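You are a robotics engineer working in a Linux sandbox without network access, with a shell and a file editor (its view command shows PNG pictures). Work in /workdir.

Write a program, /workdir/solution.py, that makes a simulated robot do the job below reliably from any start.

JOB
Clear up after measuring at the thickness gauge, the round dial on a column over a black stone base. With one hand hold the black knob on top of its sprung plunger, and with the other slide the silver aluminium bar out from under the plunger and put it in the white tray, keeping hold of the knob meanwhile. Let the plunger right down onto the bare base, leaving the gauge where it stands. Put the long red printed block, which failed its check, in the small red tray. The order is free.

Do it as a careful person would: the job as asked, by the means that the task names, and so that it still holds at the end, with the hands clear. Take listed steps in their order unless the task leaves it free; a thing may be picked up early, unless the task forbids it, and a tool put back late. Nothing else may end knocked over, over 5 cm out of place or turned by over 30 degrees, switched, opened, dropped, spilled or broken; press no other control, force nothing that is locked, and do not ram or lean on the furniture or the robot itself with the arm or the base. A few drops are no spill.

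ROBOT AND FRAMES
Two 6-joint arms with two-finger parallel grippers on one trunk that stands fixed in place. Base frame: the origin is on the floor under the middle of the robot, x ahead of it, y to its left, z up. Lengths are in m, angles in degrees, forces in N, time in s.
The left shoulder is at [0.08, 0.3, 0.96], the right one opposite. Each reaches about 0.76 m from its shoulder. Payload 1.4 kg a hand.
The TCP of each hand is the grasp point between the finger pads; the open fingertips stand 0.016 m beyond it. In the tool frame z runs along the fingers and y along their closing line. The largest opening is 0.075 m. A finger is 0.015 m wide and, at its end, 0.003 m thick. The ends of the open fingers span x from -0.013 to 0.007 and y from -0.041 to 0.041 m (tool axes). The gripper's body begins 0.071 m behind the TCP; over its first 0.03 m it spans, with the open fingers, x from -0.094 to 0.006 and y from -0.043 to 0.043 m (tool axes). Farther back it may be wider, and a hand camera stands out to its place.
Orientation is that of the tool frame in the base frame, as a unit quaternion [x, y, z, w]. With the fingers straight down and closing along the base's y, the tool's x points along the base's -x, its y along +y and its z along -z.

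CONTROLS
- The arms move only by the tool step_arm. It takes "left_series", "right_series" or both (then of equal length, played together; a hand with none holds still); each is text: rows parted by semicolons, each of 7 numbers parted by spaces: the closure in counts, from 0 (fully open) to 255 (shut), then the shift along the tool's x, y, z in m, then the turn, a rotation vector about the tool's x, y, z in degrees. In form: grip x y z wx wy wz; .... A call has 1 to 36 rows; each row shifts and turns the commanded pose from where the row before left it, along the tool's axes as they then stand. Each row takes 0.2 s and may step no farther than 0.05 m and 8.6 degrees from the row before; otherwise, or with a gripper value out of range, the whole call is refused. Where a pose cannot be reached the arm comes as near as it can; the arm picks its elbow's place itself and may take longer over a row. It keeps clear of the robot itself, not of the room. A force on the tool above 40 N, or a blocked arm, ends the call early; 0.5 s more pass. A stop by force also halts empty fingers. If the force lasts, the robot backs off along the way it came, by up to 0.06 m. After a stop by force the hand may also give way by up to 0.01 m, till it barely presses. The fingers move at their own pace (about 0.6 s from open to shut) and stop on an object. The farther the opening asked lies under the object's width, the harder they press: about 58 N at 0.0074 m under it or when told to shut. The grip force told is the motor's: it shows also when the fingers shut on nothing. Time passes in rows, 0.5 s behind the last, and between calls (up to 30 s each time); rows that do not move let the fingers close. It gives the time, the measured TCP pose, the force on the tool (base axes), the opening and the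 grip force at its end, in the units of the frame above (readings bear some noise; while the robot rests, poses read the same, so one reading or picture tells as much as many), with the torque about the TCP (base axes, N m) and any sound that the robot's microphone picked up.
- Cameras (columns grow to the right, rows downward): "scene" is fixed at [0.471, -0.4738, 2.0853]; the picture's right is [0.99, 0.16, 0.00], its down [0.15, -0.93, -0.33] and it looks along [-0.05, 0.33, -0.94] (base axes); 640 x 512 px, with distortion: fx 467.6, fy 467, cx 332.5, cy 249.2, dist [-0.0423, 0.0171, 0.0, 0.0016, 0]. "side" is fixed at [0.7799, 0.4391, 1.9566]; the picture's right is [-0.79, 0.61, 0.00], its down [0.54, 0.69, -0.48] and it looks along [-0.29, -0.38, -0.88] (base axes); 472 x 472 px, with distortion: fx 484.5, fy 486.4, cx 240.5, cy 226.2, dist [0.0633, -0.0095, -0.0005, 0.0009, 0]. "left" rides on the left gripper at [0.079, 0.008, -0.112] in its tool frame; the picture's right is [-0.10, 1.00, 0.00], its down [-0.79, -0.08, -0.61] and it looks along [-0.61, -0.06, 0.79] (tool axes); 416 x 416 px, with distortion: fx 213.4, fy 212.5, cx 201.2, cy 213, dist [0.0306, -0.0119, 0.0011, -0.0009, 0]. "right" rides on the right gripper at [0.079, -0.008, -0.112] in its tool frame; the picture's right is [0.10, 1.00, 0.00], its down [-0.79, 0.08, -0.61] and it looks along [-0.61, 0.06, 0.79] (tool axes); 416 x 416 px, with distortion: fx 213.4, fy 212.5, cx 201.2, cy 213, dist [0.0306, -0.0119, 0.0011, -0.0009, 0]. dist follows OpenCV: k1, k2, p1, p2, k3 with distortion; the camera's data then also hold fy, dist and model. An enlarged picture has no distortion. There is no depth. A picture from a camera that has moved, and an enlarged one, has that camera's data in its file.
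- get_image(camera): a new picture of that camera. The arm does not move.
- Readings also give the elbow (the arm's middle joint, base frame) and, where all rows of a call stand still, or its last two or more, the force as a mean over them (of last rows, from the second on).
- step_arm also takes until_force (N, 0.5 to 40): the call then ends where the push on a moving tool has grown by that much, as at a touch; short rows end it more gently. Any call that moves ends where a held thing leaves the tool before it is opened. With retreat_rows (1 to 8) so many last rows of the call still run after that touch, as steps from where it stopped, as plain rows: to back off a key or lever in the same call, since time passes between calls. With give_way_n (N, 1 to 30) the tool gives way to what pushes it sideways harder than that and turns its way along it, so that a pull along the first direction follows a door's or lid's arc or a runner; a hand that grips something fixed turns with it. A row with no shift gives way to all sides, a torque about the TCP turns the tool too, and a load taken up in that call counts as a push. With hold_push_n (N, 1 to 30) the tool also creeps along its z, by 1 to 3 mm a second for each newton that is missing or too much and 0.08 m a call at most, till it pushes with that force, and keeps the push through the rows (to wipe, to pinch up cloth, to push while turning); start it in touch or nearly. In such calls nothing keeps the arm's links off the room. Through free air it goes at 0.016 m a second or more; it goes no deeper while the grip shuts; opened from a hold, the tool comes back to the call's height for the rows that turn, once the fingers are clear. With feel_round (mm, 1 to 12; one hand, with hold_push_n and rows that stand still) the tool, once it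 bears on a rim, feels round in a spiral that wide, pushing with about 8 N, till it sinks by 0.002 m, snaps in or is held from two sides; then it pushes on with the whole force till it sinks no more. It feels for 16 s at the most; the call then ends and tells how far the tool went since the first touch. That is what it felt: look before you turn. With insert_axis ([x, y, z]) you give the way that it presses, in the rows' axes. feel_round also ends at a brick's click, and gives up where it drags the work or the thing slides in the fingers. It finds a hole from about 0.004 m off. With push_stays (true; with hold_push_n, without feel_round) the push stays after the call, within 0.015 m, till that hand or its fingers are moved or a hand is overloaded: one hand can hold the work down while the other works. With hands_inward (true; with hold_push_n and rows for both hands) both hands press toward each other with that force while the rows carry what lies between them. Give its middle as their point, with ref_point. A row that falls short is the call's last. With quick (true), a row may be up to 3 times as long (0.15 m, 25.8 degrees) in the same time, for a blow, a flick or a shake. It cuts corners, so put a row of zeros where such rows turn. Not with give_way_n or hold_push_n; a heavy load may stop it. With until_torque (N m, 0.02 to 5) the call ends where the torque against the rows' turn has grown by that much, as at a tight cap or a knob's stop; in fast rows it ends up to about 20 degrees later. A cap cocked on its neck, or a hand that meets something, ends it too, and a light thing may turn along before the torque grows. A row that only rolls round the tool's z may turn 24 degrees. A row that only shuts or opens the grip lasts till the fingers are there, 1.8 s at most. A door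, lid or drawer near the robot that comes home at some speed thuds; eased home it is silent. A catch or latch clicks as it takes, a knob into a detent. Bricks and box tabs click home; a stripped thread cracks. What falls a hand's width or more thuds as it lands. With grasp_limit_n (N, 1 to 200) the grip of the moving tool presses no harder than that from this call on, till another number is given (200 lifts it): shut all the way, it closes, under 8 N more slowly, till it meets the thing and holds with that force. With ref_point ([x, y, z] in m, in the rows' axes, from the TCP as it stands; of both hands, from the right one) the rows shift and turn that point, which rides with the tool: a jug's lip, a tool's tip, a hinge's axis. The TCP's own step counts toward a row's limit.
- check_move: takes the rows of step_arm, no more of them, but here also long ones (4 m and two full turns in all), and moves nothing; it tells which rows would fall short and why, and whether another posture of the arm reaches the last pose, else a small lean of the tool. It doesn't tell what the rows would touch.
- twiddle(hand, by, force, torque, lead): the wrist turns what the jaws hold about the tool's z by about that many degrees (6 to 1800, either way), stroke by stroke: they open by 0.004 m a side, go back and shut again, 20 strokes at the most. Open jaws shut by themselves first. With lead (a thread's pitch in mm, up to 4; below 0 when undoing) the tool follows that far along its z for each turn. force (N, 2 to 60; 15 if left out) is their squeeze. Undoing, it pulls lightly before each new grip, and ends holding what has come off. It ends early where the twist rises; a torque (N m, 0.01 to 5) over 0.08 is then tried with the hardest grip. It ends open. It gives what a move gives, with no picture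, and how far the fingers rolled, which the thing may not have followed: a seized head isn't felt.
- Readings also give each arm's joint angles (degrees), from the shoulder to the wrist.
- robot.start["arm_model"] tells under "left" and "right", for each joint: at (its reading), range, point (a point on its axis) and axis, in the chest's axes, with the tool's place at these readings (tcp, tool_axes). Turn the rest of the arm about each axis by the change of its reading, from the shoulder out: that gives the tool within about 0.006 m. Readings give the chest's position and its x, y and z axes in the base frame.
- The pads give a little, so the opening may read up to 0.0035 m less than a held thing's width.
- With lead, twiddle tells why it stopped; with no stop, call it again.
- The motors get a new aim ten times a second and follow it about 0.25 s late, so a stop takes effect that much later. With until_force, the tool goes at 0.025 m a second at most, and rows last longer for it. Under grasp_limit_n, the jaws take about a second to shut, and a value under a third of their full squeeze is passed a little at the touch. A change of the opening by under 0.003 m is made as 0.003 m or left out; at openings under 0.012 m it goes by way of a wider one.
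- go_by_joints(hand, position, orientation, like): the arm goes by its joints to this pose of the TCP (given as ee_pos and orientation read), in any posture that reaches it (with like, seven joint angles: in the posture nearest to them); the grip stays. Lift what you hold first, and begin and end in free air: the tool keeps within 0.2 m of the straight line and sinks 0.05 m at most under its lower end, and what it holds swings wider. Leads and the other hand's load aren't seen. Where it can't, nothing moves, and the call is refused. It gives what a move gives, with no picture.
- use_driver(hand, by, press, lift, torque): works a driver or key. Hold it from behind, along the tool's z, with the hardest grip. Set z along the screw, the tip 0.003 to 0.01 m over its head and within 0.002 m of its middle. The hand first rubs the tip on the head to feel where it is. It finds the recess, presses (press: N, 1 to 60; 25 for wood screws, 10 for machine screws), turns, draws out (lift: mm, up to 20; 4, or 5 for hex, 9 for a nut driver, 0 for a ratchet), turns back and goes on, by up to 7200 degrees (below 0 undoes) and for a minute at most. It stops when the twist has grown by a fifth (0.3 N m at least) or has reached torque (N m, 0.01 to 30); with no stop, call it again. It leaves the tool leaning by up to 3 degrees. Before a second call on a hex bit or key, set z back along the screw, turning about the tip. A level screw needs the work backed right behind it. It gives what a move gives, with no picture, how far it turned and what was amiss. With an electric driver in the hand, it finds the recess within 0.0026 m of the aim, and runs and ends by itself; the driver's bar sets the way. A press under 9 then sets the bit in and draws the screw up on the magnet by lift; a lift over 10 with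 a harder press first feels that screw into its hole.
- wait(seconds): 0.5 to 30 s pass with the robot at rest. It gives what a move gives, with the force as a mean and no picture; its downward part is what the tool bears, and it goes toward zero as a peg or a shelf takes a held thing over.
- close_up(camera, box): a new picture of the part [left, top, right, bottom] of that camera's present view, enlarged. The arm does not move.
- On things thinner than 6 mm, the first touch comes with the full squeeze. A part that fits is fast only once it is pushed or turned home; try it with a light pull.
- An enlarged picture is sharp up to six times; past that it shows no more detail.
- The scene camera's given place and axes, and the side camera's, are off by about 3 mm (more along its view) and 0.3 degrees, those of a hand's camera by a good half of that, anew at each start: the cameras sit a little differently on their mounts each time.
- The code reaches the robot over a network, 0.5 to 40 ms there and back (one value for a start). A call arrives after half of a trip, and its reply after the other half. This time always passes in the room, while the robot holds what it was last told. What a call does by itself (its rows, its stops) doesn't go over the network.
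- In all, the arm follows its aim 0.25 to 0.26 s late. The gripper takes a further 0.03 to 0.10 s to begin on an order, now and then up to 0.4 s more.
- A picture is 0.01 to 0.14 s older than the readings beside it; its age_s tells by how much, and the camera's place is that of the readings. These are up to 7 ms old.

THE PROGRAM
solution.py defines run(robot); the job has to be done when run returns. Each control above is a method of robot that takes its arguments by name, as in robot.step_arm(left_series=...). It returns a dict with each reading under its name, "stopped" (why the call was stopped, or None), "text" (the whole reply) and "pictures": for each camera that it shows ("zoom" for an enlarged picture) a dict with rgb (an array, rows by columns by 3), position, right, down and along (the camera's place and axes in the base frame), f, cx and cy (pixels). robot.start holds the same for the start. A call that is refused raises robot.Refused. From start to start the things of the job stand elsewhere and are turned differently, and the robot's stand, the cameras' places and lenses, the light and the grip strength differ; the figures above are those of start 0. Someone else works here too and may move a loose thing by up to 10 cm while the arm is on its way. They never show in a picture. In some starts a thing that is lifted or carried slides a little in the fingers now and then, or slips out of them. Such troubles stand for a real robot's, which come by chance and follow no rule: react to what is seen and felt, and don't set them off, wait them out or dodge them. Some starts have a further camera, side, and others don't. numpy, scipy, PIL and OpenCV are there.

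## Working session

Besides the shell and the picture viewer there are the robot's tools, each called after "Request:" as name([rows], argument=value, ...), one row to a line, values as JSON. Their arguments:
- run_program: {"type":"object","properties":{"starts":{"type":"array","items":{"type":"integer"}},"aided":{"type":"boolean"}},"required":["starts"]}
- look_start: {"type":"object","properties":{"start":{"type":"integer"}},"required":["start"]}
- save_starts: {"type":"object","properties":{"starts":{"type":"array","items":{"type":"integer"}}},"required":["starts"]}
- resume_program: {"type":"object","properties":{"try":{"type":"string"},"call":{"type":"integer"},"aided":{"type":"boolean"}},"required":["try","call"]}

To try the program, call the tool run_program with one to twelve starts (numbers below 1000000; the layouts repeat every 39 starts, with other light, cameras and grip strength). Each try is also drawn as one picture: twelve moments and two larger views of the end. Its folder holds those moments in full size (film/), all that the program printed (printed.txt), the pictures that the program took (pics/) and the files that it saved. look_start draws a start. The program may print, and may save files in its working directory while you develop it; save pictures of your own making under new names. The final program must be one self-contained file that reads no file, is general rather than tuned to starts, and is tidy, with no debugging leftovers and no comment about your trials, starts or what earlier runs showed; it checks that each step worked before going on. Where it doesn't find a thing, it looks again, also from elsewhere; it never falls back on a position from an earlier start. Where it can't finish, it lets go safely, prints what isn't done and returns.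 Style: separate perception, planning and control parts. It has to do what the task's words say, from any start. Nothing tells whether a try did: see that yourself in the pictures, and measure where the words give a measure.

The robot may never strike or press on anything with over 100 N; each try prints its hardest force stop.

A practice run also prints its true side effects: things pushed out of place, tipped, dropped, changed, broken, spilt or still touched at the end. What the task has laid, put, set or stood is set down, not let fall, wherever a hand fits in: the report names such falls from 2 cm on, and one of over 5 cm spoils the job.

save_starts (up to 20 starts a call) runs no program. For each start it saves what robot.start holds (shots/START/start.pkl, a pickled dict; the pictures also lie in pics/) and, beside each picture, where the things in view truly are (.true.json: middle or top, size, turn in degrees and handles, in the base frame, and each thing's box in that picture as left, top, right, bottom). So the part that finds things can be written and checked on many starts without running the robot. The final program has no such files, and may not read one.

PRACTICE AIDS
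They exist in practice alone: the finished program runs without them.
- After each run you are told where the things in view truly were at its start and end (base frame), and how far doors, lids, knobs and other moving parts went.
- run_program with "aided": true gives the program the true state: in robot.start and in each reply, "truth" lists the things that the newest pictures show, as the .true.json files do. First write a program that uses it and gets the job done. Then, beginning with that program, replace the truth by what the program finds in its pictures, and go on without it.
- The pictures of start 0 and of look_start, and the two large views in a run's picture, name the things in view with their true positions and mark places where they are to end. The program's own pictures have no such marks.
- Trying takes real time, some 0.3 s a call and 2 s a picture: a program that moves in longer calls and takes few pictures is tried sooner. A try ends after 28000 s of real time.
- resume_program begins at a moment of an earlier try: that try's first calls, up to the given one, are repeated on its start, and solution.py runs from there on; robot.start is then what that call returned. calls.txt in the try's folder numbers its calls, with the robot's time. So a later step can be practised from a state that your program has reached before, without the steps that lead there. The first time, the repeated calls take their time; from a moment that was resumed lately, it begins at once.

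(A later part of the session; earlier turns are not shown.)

```bash
cd /workdir/dev; cat src/20_picture.py src/25_search.py
```

```text
# ======================================================================================
# Perception: pictures, and fitting the shapes to the edges in them
# ======================================================================================

FAINT = 0.012                      # slope of log brightness per pixel that half counts as an edge
BY_CHANCE = 0.45                   # share of a thing's edges that a wrong fit may find borne out


def sample(image, uv):
    """Bilinear values of an image at a two-dimensional array of pixel positions."""
    return cv2.remap(image, uv.astype(np.float32), None, cv2.INTER_LINEAR)


class Picture:
    """An undistorted picture with its camera."""

    def __init__(self, data):
        self.rgb = np.asarray(data["rgb"])
        self.eye = np.array(data["position"], float)
        self.axes = np.array([data["right"], data["down"], data["along"]], float)
        self.f = data["f"]
        self.centre = np.array([data["cx"], data["cy"]]) - 0.5
        self.size = np.array(self.rgb.shape[1::-1])
        self.covered = np.zeros(self.rgb.shape[:2], np.uint8)
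        self._slopes, self._fields = None, {}

    def move(self, T):
        self.eye, self.axes = apply(T, self.eye), self.axes @ T[:3, :3].T

    def depth(self, points):
        return (points - self.eye) @ self.axes[2]

    def project(self, points):
        own = (points - self.eye) @ self.axes.T
        return self.centre + self.f * own[..., :2] / np.maximum(own[..., 2:], 0.01)

    def on_level(self, uv, z):
        """The points at height z that show at these pixels."""
        uv = np.asarray(uv, float)
        rays = (uv - self.centre) / self.f @ self.axes[:2] + self.axes[2]
        return self.eye + rays * (z - self.eye[2]) / rays[..., 2:]

    def fill(self, mask, points, value=1):
        """Paints the convex hull of some points."""
        hull = cv2.convexHull(np.round(self.project(points)).astype(np.int32))
        cv2.fillConvexPoly(mask, hull, value)

    def shows(self, points, border=3):
        """Which points lie in the picture and are not covered by the robot."""
        uv = np.round(self.project(points)).astype(int)
        inside = (uv >= border).all(1) & (uv < self.size - border).all(1) & (self.depth(points) > 0.02)
        uv = np.clip(uv, 0, self.size - 1)
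        return inside & (self.covered[uv[:, 1], uv[:, 0]] == 0)

    @property
    def slopes(self):
        """Slopes of each colour's log brightness along the columns and along the rows."""
        if self._slopes is None:
            level = cv2.GaussianBlur(np.log(self.rgb.astype(np.float32) + 25), (0, 0), 0.8)
            self._slopes = [cv2.Sobel(level, -1, 1 - k, k, scale=0.125) for k in (0, 1)]
        return self._slopes

    def edge_field(self, blur):
        """Thinned edges as blurred vectors of doubled angle; plain texture averages out in it."""
        if not self._fields:
            gx, gy = self.slopes
            doubled = np.dstack([(gx * gx - gy * gy).mean(2), (2 * gx * gy).mean(2)])
            doubled = cv2.GaussianBlur(doubled, (0, 0), 0.7)
            power = np.linalg.norm(doubled, axis=2) + 1e-12
            angle = np.arctan2(doubled[..., 1], doubled[..., 0]) / 2
            grid = np.dstack(np.meshgrid(*map(np.arange, self.size)))
            across = np.dstack([np.cos(angle), np.sin(angle)])
            crest = (power >= sample(power, grid + across)) & (power >= sample(power, grid - across))
            self._fields[0] = doubled * (crest / (power + FAINT ** 2))[..., None]
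        if blur not in self._fields:
            self._fields[blur] = cv2.GaussianBlur(self._fields[0], (0, 0), blur) * np.float32(2.5 * blur)
        return self._fields[blur]

    def edges_across(self, uv, normals, reach):
        """Offsets and strengths (0 to 1) of the edges that cross short lines along the normals."""
        offsets = np.arange(-reach, reach + 0.1, 0.5)
        tangents = normals[:, ::-1] * (1, -1)
        line = uv[:, None] + offsets[:, None] * normals[:, None]
        gx, gy = (sum(sample(g, line + k * tangents[:, None]) for k in (-1.5, 0, 1.5)) / 3 for g in self.slopes)
        nx, ny = normals[:, 0, None, None], normals[:, 1, None, None]
        across = np.sqrt(((gx * nx + gy * ny) ** 2).mean(2))
        lengthwise = np.sqrt(((gx * ny - gy * nx) ** 2).mean(2))
        before, here, after = across[:, :-2], across[:, 1:-1], across[:, 2:]
        power = np.maximum(here - 1.5 * lengthwise[:, 1:-1], 0) ** 2
        strength = power / (power + FAINT ** 2) * ((here >= before) & (here > after))
        fine = 0.25 * (after - before) / np.maximum(2 * here - before - after, 1e-9)
        return offsets[1:-1] + np.clip(fine, -0.25, 0.25), strength


class Freedoms:
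    """Ways in which some of the fitted things may move together. Each row of twists is a
    shift (m) and a rotation vector (degrees) about the pivot, as large as is to be expected."""

    def __init__(self, members, pivot, twists):
        self.members, self.pivot, self.twists = list(members), np.asarray(pivot), np.atleast_2d(twists)

    def motion(self, amounts):
        twist = amounts @ self.twists
        rotation = turn(twist[3:], 1)
        return pose(rotation, self.pivot - rotation @ self.pivot + twist[:3])

    def velocities(self, points):
        return self.twists[:, :3] + np.cross(np.radians(self.twists[:, 3:]), (points - self.pivot)[:, None])


def sliding(members, pivot, spread, spread_yaw):
    """The freedoms of things that lie on a level surface."""
    return Freedoms(members, pivot, np.diag([spread, spread, 0, 0, 0, spread_yaw])[[0, 1, 5]])


def floating(members, pivot, spread, spread_turn):
    return Freedoms(members, pivot, np.diag([spread] * 3 + [spread_turn] * 3))


class Fit:
    """Moves things within their freedoms until their edges lie on those of a picture.
    Afterwards .things holds them as found, .seen how many points of each one's edges are in
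    view, and .support which share of these the picture bears out."""

    def __init__(self, picture, things, freedoms, blockers=()):
        self.picture, self.start, self.freedoms, self.blockers = picture, things, freedoms, list(blockers)
        ends = np.cumsum([0] + [len(group.twists) for group in freedoms])
        self.slices = [slice(a, b) for a, b in zip(ends, ends[1:])]
        self.amounts, self.certainty = np.zeros(ends[-1]), np.eye(ends[-1])
        self.things, self.score = things, 0.0
        self.support, self.seen = np.zeros(len(things)), np.zeros(len(things), int)

    def placed(self, amounts):
        poses = [thing.pose for thing in self.start]
        for group, part in zip(self.freedoms, self.slices):
            motion = group.motion(amounts[part])
            for k in group.members:
                poses[k] = motion @ poses[k]
        return [thing.at(T) for thing, T in zip(self.start, poses)]

    def linearised(self, amounts, spacing):
        """Visible edge points: pixel, normal, owner, and the pixel's change with each amount."""
        picture, things = self.picture, self.placed(amounts)
        parts = [thing.edges(picture.eye, spacing * max(picture.depth(thing.middle), 0.08) / picture.f)
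                 for thing in things]
        points, directions = (np.vstack(column) for column in zip(*parts))
        owner = np.repeat(np.arange(len(things)), [len(part[0]) for part in parts])
        uv = picture.project(points)
        tangents = (picture.project(points + 1e-4 * directions) - uv) * (picture.depth(points) / picture.f)[:, None]
        length = np.linalg.norm(tangents, axis=1)
        keep = picture.shows(points) & (np.diff(np.cumsum(np.minimum(length / 0.5e-4, 1)) // 1, prepend=0) > 0)
        for thing in things + self.blockers:
            keep[keep] = ~thing.hides(picture.eye, points[keep])
        points, uv, owner = points[keep], uv[keep], owner[keep]
        normals = (tangents[keep] / length[keep, None])[:, ::-1] * (1, -1)
        change = np.zeros((len(uv), 2, len(amounts)))
        for group, part in zip(self.freedoms, self.slices):
            own = np.isin(owner, group.members)
            nudged = picture.project(points[own, None] + 0.01 * group.velocities(points[own]))
            change[own, :, part] = (nudged - uv[own, None]).transpose(0, 2, 1) / 0.01
        return uv, normals, owner, change

    def guesses(self, count):
        """The best few amounts from a random search that narrows over ever sharper edges."""
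        uv, normals, _, change = self.linearised(self.amounts, 7)
        if len(uv) < 10:
            return []
        random = np.random.default_rng(0)
        pick = random.permutation(len(uv))[:220]
        uv, normals, change = uv[pick], normals[pick], change[pick]
        doubled = np.stack([normals[:, 0] ** 2 - normals[:, 1] ** 2, 2 * normals[:, 0] * normals[:, 1]], 1)
        across = np.einsum("ni,nik->nk", normals, change)
        stiffness, ways = np.linalg.eigh(across.T @ across / len(uv))
        pixels = np.sqrt(np.maximum(stiffness, 1e-9))
        flat = change.reshape(-1, len(self.amounts)).T.astype(np.float32)

        def rate(amounts, blur):
            at = uv.astype(np.float32) + (amounts.astype(np.float32) @ flat).reshape(len(amounts), -1, 2)
            value = np.einsum("mni,ni->m", sample(self.picture.edge_field(blur), at), doubled) / len(uv)
            return value - 0.004 * (amounts ** 2).sum(1)

        def best(amounts, blur, most):
            order = amounts[np.argsort(-rate(amounts, blur))[:1500]]
            kept = []
            while len(order) and len(kept) < most:
                kept.append(order[0])
                order = order[np.linalg.norm((order - order[0]) @ ways * pixels, axis=1) > blur]
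            return np.array(kept)

        blurs = [blur for blur in (8, 5, 3, 2, 1.5) if blur <= max(pixels.max() / 2, 2)]
        kept = best(1.3 * random.standard_normal((8000, len(self.amounts))), blurs[0], 80)
        for blur, most in zip(np.repeat(blurs, 2), itertools.chain((60, 40, 30), itertools.repeat(20))):
            steps = random.standard_normal((4000, len(self.amounts))) * np.minimum(0.6 * blur / pixels, 0.6)
            kept = best(np.vstack([kept, kept[np.arange(4000) % len(kept)] + steps @ ways.T]), blur, most)
        return kept[:count]

    def refined(self, amounts, widths):
        """A copy whose edges are drawn onto the picture's, counting those within a narrowing width."""
        result = Fit(self.picture, self.start, self.freedoms, self.blockers)
        for width in widths:
            uv, normals, owner, change = self.linearised(amounts, 4)
            if len(uv) < 10:
                return result
            offsets, strength = self.picture.edges_across(uv, normals, np.ceil(3 * width + 1))
            across = np.einsum("ni,nik->nk", normals, change)
            step = np.zeros(len(amounts))
            for _ in range(4):
                near = strength * np.exp(-0.5 * ((offsets - (across @ step)[:, None]) / width) ** 2)
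                total = near.sum(1)
                aim = (near * offsets).sum(1) / (total + 1e-9)
                weighted = across.T * (total / (total + 0.25)) * 0.1 / width ** 2
                certainty = weighted @ across + np.eye(len(step))
                step = np.linalg.solve(certainty, weighted @ aim - amounts)
            amounts = amounts + step
        found = near.max(1)
        result.amounts, result.certainty, result.things = amounts, certainty, self.placed(amounts)
        result.seen = np.bincount(owner, minlength=len(self.start))
        result.support = np.bincount(owner, found, len(self.start)) / np.maximum(result.seen, 1)
        result.score = found.sum() / (len(found) + 10) - 0.003 * amounts @ amounts - result.clash
        return result

    def solved(self, tries=5):
        results = [self.refined(guess, (3, 2, 1.3)) for guess in [self.amounts, *self.guesses(tries)]]
        return self.refined(max(results, key=lambda result: result.score).amounts, (1.3, 1.0, 1.0))

    @property
    def clash(self):
        """What is taken off the support because things would pass through the walls of trays."""
        return max(overlap(self.things, self.blockers) - 0.001, 0) / 0.015

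    @property
    def evidence(self):
        """By how many edge points the first thing is borne out beyond what chance gives."""
        return (self.support[0] - self.clash - BY_CHANCE) * self.seen[0]


def likeliest(picture, guesses, freedom, blockers):
    """The best of the fits of one thing that start from several guesses."""
    return max((Fit(picture, [guess], [freedom], blockers).solved(3) for guess in guesses),
               key=lambda fit: fit.evidence)


# ======================================================================================
# Perception: where in a picture a thing may be
# ======================================================================================

MAP_CORNER, MAP_CELLS, MAP_STEP = np.array([0.2, -0.96]), (360, 850), 0.002
SEARCH_RADIUS = 0.82               # from the nearer shoulder
SEARCH_DEPTH = 0.36                # from the bench's front edge


def likeness(rgb, colour):
    """How well each pixel goes with a colour, from 0 to 1. Glare may lighten black and red."""
    r, g, b = np.moveaxis(rgb.astype(np.float32) + 6, -1, 0)
    if colour == "red":
        return np.clip(((r - g - np.abs(g - b)) / (r + g) - 0.04) / 0.08, 0, 1)
    lightness = (r + g + b) / np.percentile(r + g + b, 70)
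    greyness = np.clip((np.minimum(np.minimum(r, g), b) / np.maximum(np.maximum(r, g), b) - 0.55) / 0.15, 0, 1)
    return greyness * (np.clip(1.5 - lightness, 0.5, 1) if colour == "black" else np.clip(lightness / 0.2 - 1, 0, 1))


def colour_share(picture, thing, in_front=()):
    """How well the middle of a thing's place in a picture goes with its colour."""
    mask = np.zeros_like(picture.covered)
    picture.fill(mask, thing.middle + 0.8 * (thing.corners() - thing.middle))
    for other in in_front:
        picture.fill(mask, other.corners(), 0)
    mask = (mask > 0) & (picture.covered == 0)
    return likeness(picture.rgb, thing.colour)[mask].mean() if mask.any() else 0.0


def rectangles(picture, thing, height, bench, count):
    """Poses on the bench at which the picture shows the thing's footprint at the given height."""
    cells = np.dstack(np.meshgrid(*map(np.arange, MAP_CELLS)))
    ground = np.dstack([MAP_CORNER + MAP_STEP * cells, np.full(cells.shape[:2], BENCH + height)])
    uv = picture.project(ground)
    visible = picture.shows(ground.reshape(-1, 3)).reshape(cells.shape[:2])
    view = Picture(dict(rgb=sample(picture.rgb, uv), position=Z, right=X, down=Y, along=Z, f=1, cx=0, cy=0))
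    field = view.edge_field(1.5) * visible[..., None]
    half = thing.size[:2] / 2
    coloured = sample(likeness(picture.rgb, thing.colour), uv) * visible
    weight = np.minimum(cv2.blur(coloured, (int(2 * half[1] / MAP_STEP),) * 2) / 0.7, 1)
    weight *= np.hypot(ground[..., 0] - 0.08, np.abs(ground[..., 1]) - 0.3) < SEARCH_RADIUS
    if bench is not None:
        depth = apply(inverse(bench), ground)[..., 0]
        weight *= (depth > 0.005) & (depth < SEARCH_DEPTH)

    outline = along_outline(*half, 0.003, 0, MAP_STEP)
    reach = int(np.hypot(*half) / MAP_STEP) + 2
    best, best_yaw = np.zeros_like(coloured), np.zeros_like(coloured)
    for yaw in np.arange(-90, 90, 90 / int(reach * 0.6)):
        points, directions = (part @ turn(Z, yaw).T for part in np.hsplit(outline, 2))
        column, row = np.round(points[:, :2] / MAP_STEP + reach).astype(int).T
        angle = 2 * np.arctan2(directions[:, 0], -directions[:, 1])
        kernel = np.zeros((2 * reach + 1, 2 * reach + 1, 2), np.float32)
        np.add.at(kernel, (row, column), np.stack([np.cos(angle), np.sin(angle)], 1) / len(outline))
        match = sum(cv2.filter2D(field[..., k], -1, kernel[..., k]) for k in (0, 1))
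        best_yaw[match > best] = yaw
        best = np.maximum(best, match)

    best *= weight
    found = []
    while len(found) < count and best.max() > 0.08:
        row, column = np.unravel_index(best.argmax(), best.shape)
        found.append(standing(*ground[row, column, :2], best_yaw[row, column]))
        cv2.circle(best, (int(column), int(row)), 4, 0, -1)
    return found


def candidates(picture, thing, bench, count):
    """The likeliest few places of a thing on the bench."""
    rated = []
    for T in rectangles(picture, thing, brim(thing), bench, 80):
        fit = Fit(picture, [thing.at(T)], [sliding([0], T[:3, 3], 0.005, 3)])
        fit = fit.refined(fit.amounts, (1.5, 1.0))
        rated.append((fit.score * min(colour_share(picture, fit.things[0]) / 0.7, 1), fit.things[0]))
    best = []
    for _, found in sorted(rated, key=lambda pair: -pair[0]):
        if all(apart(found.pose, other.pose)[0] > 0.025 for other in best):
            best.append(found)
    return best[:count]


def settled(things, supports):
    """Things as they come to rest, let down where they are, on the bench and on what stands there."""
    def cells(points):
        return np.clip(2 * (points[..., :2] - MAP_CORNER) / MAP_STEP, 0, 2 * np.array(MAP_CELLS) - 1).astype(np.int32)

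    heights = np.full(2 * np.flip(MAP_CELLS), BENCH)
    solids = [apply(support.pose, solid.corners()) for support in supports for solid in support.solids]
    for corners in sorted(solids, key=lambda corners: corners[:, 2].max()):
        if corners[:, 2].min() < BENCH + 0.01:
            cv2.fillConvexPoly(heights, cv2.convexHull(cells(corners)), corners[:, 2].max())
    for thing in things:
        spread = [np.linspace(-side / 2, side / 2, int(side / 0.002) + 1) for side in thing.size[:2]]
        underside, tilt = np.array(list(itertools.product(*spread, [-thing.size[2] / 2]))), np.zeros(2)
        for step in (7, 1.2):
            tilts = tilt + step * np.array(list(itertools.product(range(-6, 7), repeat=2)))
            rotations = thing.resting().pose[:3, :3] @ Rotation.from_euler("YX", tilts, degrees=True).as_matrix()
            points = underside @ rotations.transpose(0, 2, 1) + (*thing.middle[:2], 0)
            column, row = np.moveaxis(cells(points), -1, 0)
            levels = (heights[row, column] - points[..., 2]).max(1)
            tilt, rotation = tilts[levels.argmin()], rotations[levels.argmin()]
        yield thing.at(pose(rotation, (*thing.middle[:2], levels.min())) @ pose(place=-thing.size[2] / 2 * Z))


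def resting_places(thing, supports, reach):
    """Ways in which a thing may have come to rest within reach of where it was let go, the likeliest first."""
    flat = [bedded(thing, tray) for tray in supports if len(tray.walls) and is_over(thing, tray)]
    start = (flat + [thing])[0].resting().pose
    moves = itertools.product((0, -1 / 3, 1 / 3, -2 / 3, 2 / 3, -1, 1), (0, -0.4, 0.4), (0, -400, 400))
    yield from flat
    places = [start @ standing(*reach * np.array(move), 0) for move in moves]
    yield from settled([shape.at(place) for shape in stances(thing) for place in places], supports)
```

```bash
cd /workdir/dev; cat src/30_eyes.py src/50_control.py
```

```text
# ======================================================================================
# Perception: where the hands and the things truly are
# ======================================================================================

ERROR_SPREAD = np.array([0.7, 0.7, 0.5, 3.0, 1.8, 1.8] + [0.0035] * 3 + [0.6] * 3)
ERROR_DRIFT = np.array([0.3, 0.3, 0.3, 0.8, 0.9, 0.7] + [0.0025] * 3 + [0.4] * 3)
FIRM_SEAT = np.array([0.0015, 0.0004, 0.0015, 0.5, 2, 0.5])    # play of a held thing, in the tool's axes
LOOSE_SEAT = np.array([0.008, 0.0005, 0.008, 0.7, 5, 0.7])
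SLIPS = ((0, 0), (-10, 0), (10, 0), (-20, 0), (20, 0), (0, 0.018), (0, -0.018))     # its tilts and slides
LIKELY, SURE, CERTAIN, BEYOND_DOUBT = 0.4, 0.5, 0.62, 0.78     # shares of a thing's edges that a picture bears out


class Calibration:
    """A Kalman filter over the errors of one arm, which drift as its posture changes. In the first
    posture, q, the shift of the arm makes up for what the joints' offsets do to the TCP."""

    def __init__(self, side, q):
        self.arm, self.posture = Arm(side), q
        ties = np.eye(12)
        ties[6:9, :6] = -self.slopes(q)[:3, :6]
        self.covariance = ties @ np.diag(ERROR_SPREAD ** 2) @ ties.T
        self.mount = None          # correction of the camera's place, in the tool frame

    def slopes(self, q):
        """How the tool shifts and turns with each error."""
        here = self.arm.tool(q)
        others = (Arm(self.arm.side, self.arm.errors + step) for step in np.diag(0.01 * ERROR_SPREAD))
        return np.array([np.concatenate(difference(here, arm.tool(q))) for arm in others]).T / (0.01 * ERROR_SPREAD)

    def doubt(self, q):
        """Six shifts and turns by which the tool may be off in this posture."""
        travelled = np.linalg.norm(q - self.posture)
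        self.covariance = self.covariance + np.diag(ERROR_DRIFT ** 2) * min(0.06 + travelled / 60, 1.5)
        self.posture, slopes = q, self.slopes(q)
        return np.linalg.cholesky(slopes @ self.covariance @ slopes.T)

    def learn(self, true_pose, doubt, remaining):
        """Takes in a measured pose of the tool, and the covariance that remains of the doubt."""
        gain = self.covariance @ self.slopes(self.posture).T @ np.linalg.inv(doubt @ doubt.T)
        for _ in range(4):
            miss = np.concatenate(difference(self.arm.tool(self.posture), true_pose))
            self.arm = Arm(self.arm.side, self.arm.errors + gain @ miss)
        self.covariance = self.covariance - gain @ doubt @ (np.eye(6) - remaining) @ (gain @ doubt).T


def plunger_on(T, height):
    """The plunger of a gauge, with its foot at a height over the base."""
    return PLUNGER.at(T @ standing(PLUNGER_X, 0, 0, STONE + height))


def gauge_with_parts(T):
    """The gauge as after measuring: the bar lies across the base, under the plunger."""
    return [GAUGE.at(T), plunger_on(T, BAR.size[2]), BAR.at(T @ standing(PLUNGER_X + 0.003, 0, 90, STONE))]


def own_freedoms(things, spread):
    """How things may lie other than thought. The first stands on the bench; the others lie on
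    or in it, and go along with it."""
    groups = []
    for k, thing in enumerate(things[1:], 1):
        along, across = thing.pose[:3, 0], thing.pose[:3, 1]
        if thing.name == "plunger":
            groups.append(Freedoms([k], thing.middle, np.r_[2 * spread * Z, 0, 0, 0]))
        elif things[0].name == "gauge" and lies_on(thing, things[0]):
            groups.append(Freedoms([k], thing.middle, [np.r_[6 * spread * along, 0, 0, 0],
                                                       np.r_[spread / 2 * across, 0, 0, 0], np.r_[0, 0, 0, 2 * Z]]))
        else:
            groups.append(floating([k], thing.middle, 2 * spread, 1500 * spread))
    return groups + [sliding(range(len(things)), things[0].middle, spread, 500 * spread)]


def shows_through(picture, thing, trays):
    """The share of the edges of trays behind a thing that the picture shows all the same."""
    bare, behind = (Fit(picture, trays, [], front).refined(np.zeros(0), (1.5,)) for front in ([], [thing]))
    return (bare.support @ bare.seen - behind.support @ behind.seen) / (bare.seen.sum() - behind.seen.sum() + 20)


def fit_resting(picture, guesses, others):
    """The likeliest way in which a thing rests, or None; the first guess may settle it. Edges
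    that the trays among the other things account for do not count."""
    trays, masked = [other for other in others if len(other.walls)], copy.deepcopy(picture)
    for column, row in Fit(picture, trays, []).linearised(np.zeros(0), 2)[0].round().astype(int).tolist():
        cv2.circle(masked.covered, (column, row), 2, 1, -1)
    fits = []
    for guess in guesses:
        level = Freedoms([0], guess.middle, np.diag([0.005, 0.005, 0.001, 0.7, 0.7, 5]))
        fit = likeliest(masked, [guess], level if guess.level else floating([0], guess.middle, 0.003, 4), others)
        found = fit.things[0]
        if found.level == guess.level and shows_through(picture, found, trays) < SURE:
            if guess is guesses[0] and fit.support[0] - fit.clash > BEYOND_DOUBT:
                return fit
            fits.append((colour_share(picture, found), fit))
    least = max([0.5, *(share - 0.15 for share, _ in fits)])
    return max((fit for share, fit in fits if share > least), key=lambda fit: fit.evidence, default=None)


class Eyes:
    """Keeps the poses of the things, by name, and brings them up to date from pictures."""

    def __init__(self, rig):
        self.rig, self.things = rig, {}
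        self.doubted = set()       # names of the things that may have gone from their poses
        self.homes = {}            # of the trays that have been slid: where they stood
        self.bench = None          # pose of the bench's front edge
        self.overhead = [camera for camera in ("scene", "side") if camera in rig.robot.start["pictures"]]

    def __getitem__(self, kind):
        return self.things[kind.name]

    def knows(self, kind):
        return kind.name in self.things

    def trusts(self, kind):
        return self.knows(kind) and kind.name not in self.doubted

    def keep(self, *things):
        self.things.update({thing.name: thing for thing in things})
        self.doubted -= {thing.name for thing in things}

    def doubt(self, kind):
        self.doubted.add(kind.name)

    def forget(self, kind):
        self.things.pop(kind.name, None)

    def others(self, *kinds):
        return [thing for name, thing in self.things.items() if name not in [kind.name for kind in kinds]]

    def gauge_parts(self):
        return [GAUGE, PLUNGER] + [BAR] * (self.knows(BAR) and lies_on(self[BAR], self[GAUGE]))

    def bearers(self, kind):
        """A list of the one thing that this lies on or in, or leans against; empty on the bare bench."""
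        return bearers(self[kind], self.others(kind, PLUNGER))

    def placed(self, picture, camera):
        """Puts a hand's camera where it truly is, for a picture that has it where it is read."""
        hand = self.rig.hands.get(camera)
        if hand:
            mount = pose() if hand.calibration.mount is None else hand.calibration.mount
            picture.move(hand.pose @ mount @ inverse(hand.read_pose))
        return picture

    def frame(self, camera, points, margin):
        """The part of a camera's view that holds the points, with a margin round them."""
        whole = Picture(self.rig.robot.start["pictures"][camera])
        if camera in self.rig.hands:
            hand = self.rig.hands[camera]
            whole.move(hand.read_pose @ inverse(hand.first_pose))
        if points is None:
            return [0, 0, *whole.size.tolist()]
        uv = self.placed(whole, camera).project(points)
        span = np.ptp(uv, axis=0) + 2 * margin * whole.f / max(np.median(whole.depth(points)), 0.1)
        size = whole.size * np.clip((span / whole.size).max(), 0.2, 1)
        corner = np.clip((uv.min(0) + uv.max(0) - size) / 2, 0, whole.size - size)
        return np.concatenate([corner, corner + size]).astype(int).tolist()

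    def picture(self, camera, points=None, margin=0.0):
        """A close-up of some points, or the whole view, with what the robot covers in it marked."""
        reply = self.rig.robot.close_up(camera=camera, box=self.frame(camera, points, margin))
        picture = self.placed(Picture(reply["pictures"]["zoom"]), camera)
        for side, hand in self.rig.hands.items():
            for finger in (-1, 1):
                points = apply(hand.pose, finger_points(FINGER, hand.opening, finger))
                if (picture.depth(points) > 0.02).all():
                    picture.fill(picture.covered, points)
            body = carried(hand.pose, PALM) if side == camera else hand.spheres() + (0, 0, 0, 0.008)
            for *centre, radius in body[picture.depth(body[:, :3]) > 0.04]:
                column, row = picture.project(np.array(centre)).astype(int).tolist()
                cv2.circle(picture.covered, (column, row), int(radius * picture.f / picture.depth(centre)), 1, -1)
        picture.covered = cv2.dilate(picture.covered, np.ones((7, 7), np.uint8))
        return picture

    def blockers(self, things):
        return self.others(*things) + [hand.held for hand in self.rig.hands.values() if hand.load]

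    def exposed(self, camera, thing):
        """Whether a fixed camera has a thing in view, past the robot."""
        whole, corners = Picture(self.rig.robot.start["pictures"][camera]), thing.corners()
        spheres = np.vstack([hand.spheres() for hand in self.rig.hands.values()])
        spans = np.linalg.norm(whole.project(corners)[:, None] - whole.project(spheres[:, :3]), axis=2)
        free = (spans > (spheres[:, 3] + 0.01) * whole.f / whole.depth(spheres[:, :3])).all(1)
        return (free & whole.shows(corners)).mean() > 0.8

    def examine(self, camera, guess):
        """Fits a thing in a close-up. Gives it, back on the bench, with its parts, and how sure that is."""
        things = gauge_with_parts(guess.pose) if guess.name == GAUGE.name else [guess]
        picture = self.picture(camera, np.vstack([thing.corners() for thing in things]), 0.034)
        errors = (0.005, 2.0) if camera in self.rig.hands else (0.004, 0.15)
        freedoms = own_freedoms(things, 0.008) + [floating(range(len(things)), picture.eye, *errors)]
        fit = Fit(picture, things, freedoms, self.blockers(things)).solved()
        first = fit.things[0]
        place = picture.on_level(picture.project(first.middle), guess.middle[2])
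        levelled = standing(*place[:2], yaw_of(first.pose), guess.pose[2, 3]) @ inverse(first.pose)
        sure = (fit.support[0] - fit.clash) * min(fit.seen[0] / 60, colour_share(picture, first) / 0.6, 1)
        if guess.name == BLOCK.name and sure > SURE:
            hollow = Fit(picture, [RED_TRAY.at(first.pose)], [floating([0], first.middle, 0.004, 2)]).solved()
            sure *= hollow.support[0] < SURE
        return [thing.at(levelled @ thing.pose) for thing in fit.things], sure

    def search(self, kind, camera):
        """Looks for a thing all over the bench."""
        picture, best, surest = self.picture(camera), None, SURE
        known = [other for other in self.others(kind, PLUNGER) if self.trusts(other)]
        for guess in (guess for shape in stances(kind) for guess in candidates(picture, shape, self.bench, 8)):
            if not any(np.linalg.norm((guess.middle - other.middle)[:2]) < 0.03
                       or other.hides(picture.eye, guess.middle[None] + brim(guess) / 2 * Z)[0] for other in known):
                things, sure = self.examine(camera, guess)
                if sure > surest:
                    best, surest = things, sure
                if surest > CERTAIN:
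                    break
        if best:
            self.keep(*best)
        return bool(best)

    def find(self, kind):
        """Checks from above that a thing is where it was, else searches for it. A thing that the
        robot covers is taken to have stayed, unless it is in doubt."""
        if self.knows(kind):
            for camera in self.overhead:
                if self.exposed(camera, self[kind]):
                    things, sure = self.examine(camera, self[kind])
                    if sure > SURE:
                        if not self.trusts(kind) or apart(things[0].pose, self[kind].pose)[0] > 0.015:
                            self.keep(*things)
                        return True
                    self.doubt(kind)
        return self.trusts(kind) or any(self.search(kind, camera) for camera in self.overhead)

    def measure_mount(self, hand):
        """Finds from the open fingers how the hand's camera sits."""
        fingers = FINGERS.at(hand.pose)
        picture = self.picture(hand.side, apply(hand.pose, np.vstack([wire.points for wire in FINGERS.solids])), 0.005)
        picture.covered[:] = 0
        fit = Fit(picture, [fingers], [floating([0], picture.eye, 0.0012, 0.12)]).solved()
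        if fit.score > LIKELY:
            hand.calibration.mount = inverse(fit.things[0].pose) @ hand.pose

    def measure_load(self, hand, picture):
        """Finds how the load sits in the fingers; it may have slid or tipped in them."""
        here, held = hand.pose, hand.held
        pad, across = apply(here, PAD), here[:3, 1]
        firm, loose = (Freedoms([0], pad, np.kron(np.eye(2), here[:3, :3].T) * play[:, None])
                       for play in (FIRM_SEAT, LOOSE_SEAT))
        fit = likeliest(picture, [held], firm, self.others())
        if fit.support[0] < BEYOND_DOUBT:
            guesses = [held.at(shifted(swivel(pad, tilt, across) @ held.pose, slide * np.cross(across, Z)))
                       for tilt, slide in SLIPS]
            slipped = likeliest(picture, guesses, loose, self.others())
            if slipped.support[0] > SURE and slipped.evidence > fit.evidence + 8:
                fit = slipped
        if fit.support[0] > LIKELY:
            hand.load = held.at(inverse(here) @ fit.things[0].pose)

    def look(self, hand, *kinds, spread=0.002):
        """Measures with the hand's camera where the hand truly is beside these things, how they
        lie, and how its load sits. Gives those of them that the picture bears out."""
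        if hand.calibration.mount is None and hand.opening > OPEN - 0.001:
            self.measure_mount(hand)
        things, load = [self[kind] for kind in kinds], [hand.held] if hand.load else []
        here, doubt = hand.pose, hand.calibration.doubt(hand.joints)
        freedoms = own_freedoms(things, spread) + [Freedoms(range(len(things)), here[:3, 3], doubt.T)]
        margin = 0.01 + 2 * np.linalg.norm(doubt[:3], axis=1).max()
        picture = self.picture(hand.side, np.vstack([thing.corners() for thing in things + load]), margin)
        if load:
            self.measure_load(hand, picture)
        fit = Fit(picture, things, freedoms, self.blockers(things)).solved()
        least = SURE if kinds[0].name in (BLOCK.name, BAR.name) else LIKELY
        if fit.seen[0] < 30 or fit.support[0] < least or colour_share(picture, fit.things[0], load) < 0.5:
            return []
        error = freedoms[-1].motion(fit.amounts[-6:])
        hand.calibration.learn(inverse(error) @ here, doubt, np.linalg.inv(fit.certainty)[-6:, -6:])
        seen = [k for k in range(len(things)) if fit.support[k] > LIKELY]
        self.keep(*(fit.things[k].at(inverse(error) @ fit.things[k].pose) for k in seen))
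        return [kinds[k] for k in seen]

    def look_round(self, hand, kind, reach, least):
        """Whether the hand's camera finds a thing at rest within reach of its pose. On the bare
        bench it has to be certain; on or in another thing, it has to have the least support."""
        others = self.others(kind)
        guesses = list(resting_places(self[kind], others, reach))
        picture = self.picture(hand.side, np.vstack([guess.corners() for guess in guesses]), 0.005)
        fit = fit_resting(picture, guesses, others)
        if fit and fit.evidence > 15:
            found = fit.things[0].resting(fit.start[0].pose[2, 3]) if fit.things[0].level else fit.things[0]
            if fit.support[0] > (least if bearers(found, others) else CERTAIN):
                self.keep(found)
                return True
        self.doubt(kind)
        return False


# ======================================================================================
# Control: moving the arms and working the fingers
# ======================================================================================

ROWS_PER_CALL = 36
TRAVEL, CARRY, SLOW = 0.04, 0.025, 0.01                        # paces, in m a row
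CREEP = 0.006                                                  # m between two readings
FRICTION_LAG = np.array([0.1, 0.55, 0.25, 0.2, 0.15, 0.15])    # degrees that a joint trails by
MOST_SAG = 3.0                                                 # degrees; bounds the push when blocked
FINE_STEPS = np.array([0.5, 0.2, 0.4, 0.6, 0.6, 0.6])          # the shoulder sticks: spare it
OFFSET_PACE = 0.8                                              # degrees a row; see Hand.paced
READING_WEIGHTS = np.diag([1 / 0.0001] * 3 + [1 / 0.07] * 3)


class Setback(Exception):
    """A step did not work out."""


class OutOfReach(Setback):
    """A thing cannot be got into its tray where that stands."""


def strictness(T, along, across, up, angle=1.5):
    """Weights for missing a pose, from what may be missed along the hand's heading, along its
    closing line and upward (m), and in angle (degrees)."""
    axes = np.array([np.cross(T[:3, 1], Z) / along, T[:3, 1] / across, Z / up])
    return np.block([[axes, np.zeros((3, 3))], [np.zeros((3, 3)), np.eye(3) / angle]])


class Hand:
    """One arm with its gripper. Poses are true ones, as far as the calibration knows them."""

    def __init__(self, rig, side):
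        self.rig, self.side = rig, side
        self.nominal = Arm(side)
        self.read()
        self.first_pose = self.read_pose
        self.calibration = Calibration(side, self.joints)
        self.closure, self.load = 0, None                      # load: a thing, in the tool frame
        self.restart()

    def read(self):
        readings = self.rig.readings
        rotation = Rotation.from_quat(readings[self.side + "_orientation"]).as_matrix()
        self.read_pose = pose(rotation, readings[self.side + "_ee_pos"])
        rounded = np.delete(readings[self.side + "_joint angles"], 2)
        self.joints = self.nominal.nudged(rounded, self.read_pose, READING_WEIGHTS, np.full(6, 0.1))
        self.opening = readings[self.side + "_grip_width"]

    def restart(self):
        """Takes the place where the arm stands for the one that it was told."""
        self.aim, self.order, self.sag, self.way = self.read_pose, self.joints, np.zeros(6), np.zeros(6)

    @property
    def arm(self):
        return self.calibration.arm

    @property
    def pose(self):
        return self.arm.tool(self.joints)

    @property
    def held(self):
        return self.load.at(self.pose @ self.load.pose)

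    def shape(self):
        """Spheres round the hand and its load, in the tool frame."""
        spheres = hand_spheres(self.opening)
        return np.vstack([spheres, as_spheres(self.load.edges(Z, 0.008)[0])]) if self.load else spheres

    def spheres(self):
        return self.arm.spheres(self.joints, self.shape())

    def send(self, aims, **options):
        rows = []
        for aim in aims:
            step, self.aim = inverse(self.aim) @ aim, aim
            spin = np.degrees(Rotation.from_matrix(step[:3, :3]).as_rotvec())
            rows.append("%d %.5f %.5f %.5f %.3f %.3f %.3f" % (self.closure, *step[:3, 3], *spin))
        for first in range(0, len(rows), ROWS_PER_CALL):
            series = {self.side + "_series": ";".join(rows[first:first + ROWS_PER_CALL])}
            stopped = self.rig.step(**series, **options)
            if stopped:
                self.restart()
                raise Setback(f"the {self.side} arm was stopped: {stopped}")

    def paced(self, postures):
        """Puts in further postures where the offsets between links and motors change quickly, as
        they do near a stretched elbow: they follow slowly, and till then the tool is astray."""
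        postures = [self.joints, *postures]
        changes = np.abs(np.diff([self.arm.link_angles(q) - q for q in postures], axis=0)).max(1)
        return np.vstack([np.linspace(a, b, int(change / OFFSET_PACE) + 2)[1:]
                          for a, b, change in zip(postures, postures[1:], changes)])

    def follow(self, postures):
        """Goes through postures. Each joint is told to go farther than it is meant to, by its
        friction and by what it has been seen to sag."""
        orders, last = [], self.joints
        for q in self.paced(postures):
            turning = np.abs(q - last) > 0.1
            self.way, last = np.where(turning, np.sign(q - last), self.way), np.where(turning, q, last)
            orders.append(np.clip(q + self.sag + FRICTION_LAG * self.way, JOINT_LOW, JOINT_HIGH))
        orders, self.order = [(self.order + orders[0]) / 2] + orders, orders[-1]
        self.send([self.nominal.tool(order) for order in orders])
        seen = self.order - self.joints - FRICTION_LAG * self.way
        self.sag = np.clip(self.sag + 0.7 * (seen - self.sag), -MOST_SAG, MOST_SAG)

    def move(self, path, pace):
        if path is None:
            raise Setback(f"the {self.side} arm has no free way")
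        self.follow(eased(self.arm, path, pace))

    def glide(self, goal, pace=SLOW):
        self.move(straight_path(self.arm, self.joints, goal), pace)

    def miss(self, goal, weights):
        return np.abs(weights @ np.concatenate(difference(self.pose, goal))).max()

    def settle(self, goal, weights, tries=8):
        """Corrects the pose in small steps until it is within the weights of the goal."""
        for _ in range(tries):
            if self.miss(goal, weights) <= 1:
                break
            self.follow([self.arm.nudged(self.joints, goal, weights, FINE_STEPS)])

    def creep(self, goal, weights, tries=4):
        """Goes straight to a goal in short steps, each of which makes up for the last one's miss."""
        distance, angle = apart(self.pose, goal)
        path = straight_path(self.arm, self.joints, goal, round(max(distance / CREEP, angle / 3, 1)))
        if path is None:
            raise Setback(f"the {self.side} arm does not reach that far")
        for last, q in zip(path, path[1:]):
            self.follow([self.arm.nudged(self.joints + q - last, self.arm.tool(q), weights, FINE_STEPS)])
        self.settle(goal, weights, tries)

    def relax(self, sag):
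        """Stops pushing on what blocks the arm, given the sag that it had while it was free."""
        self.sag = sag
        self.follow([self.joints])

    def open(self, opening=OPEN):
        self.closure, self.load = int(round(255 * (1 - min(opening / OPEN, 1)))), None
        self.send([self.aim] * 2)

    def shut(self, force):
        self.closure = 255
        self.send([self.aim] * 3, grasp_limit_n=force)

    def grips(self, width, slack=0.004):
        return self.closure == 255 and -0.005 < self.opening - width < slack


class Rig:
    """The robot with its latest readings."""

    def __init__(self, robot):
        self.robot, self.readings = robot, robot.start
        self.hands = {side: Hand(self, side) for side in ("left", "right")}

    def other(self, hand):
        return self.hands["left" if hand.side == "right" else "right"]

    def note(self, readings):
        self.readings = readings
        for hand in self.hands.values():
            hand.read()

    def wait(self, seconds):
        self.note(self.robot.wait(seconds=seconds))

    def step(self, **arguments):
        """Calls step_arm; gives why it was stopped, if it was."""
        try:
            self.note(self.robot.step_arm(**arguments))
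        except self.robot.Refused as refusal:
            return str(refusal)
        return self.readings["stopped"]
```

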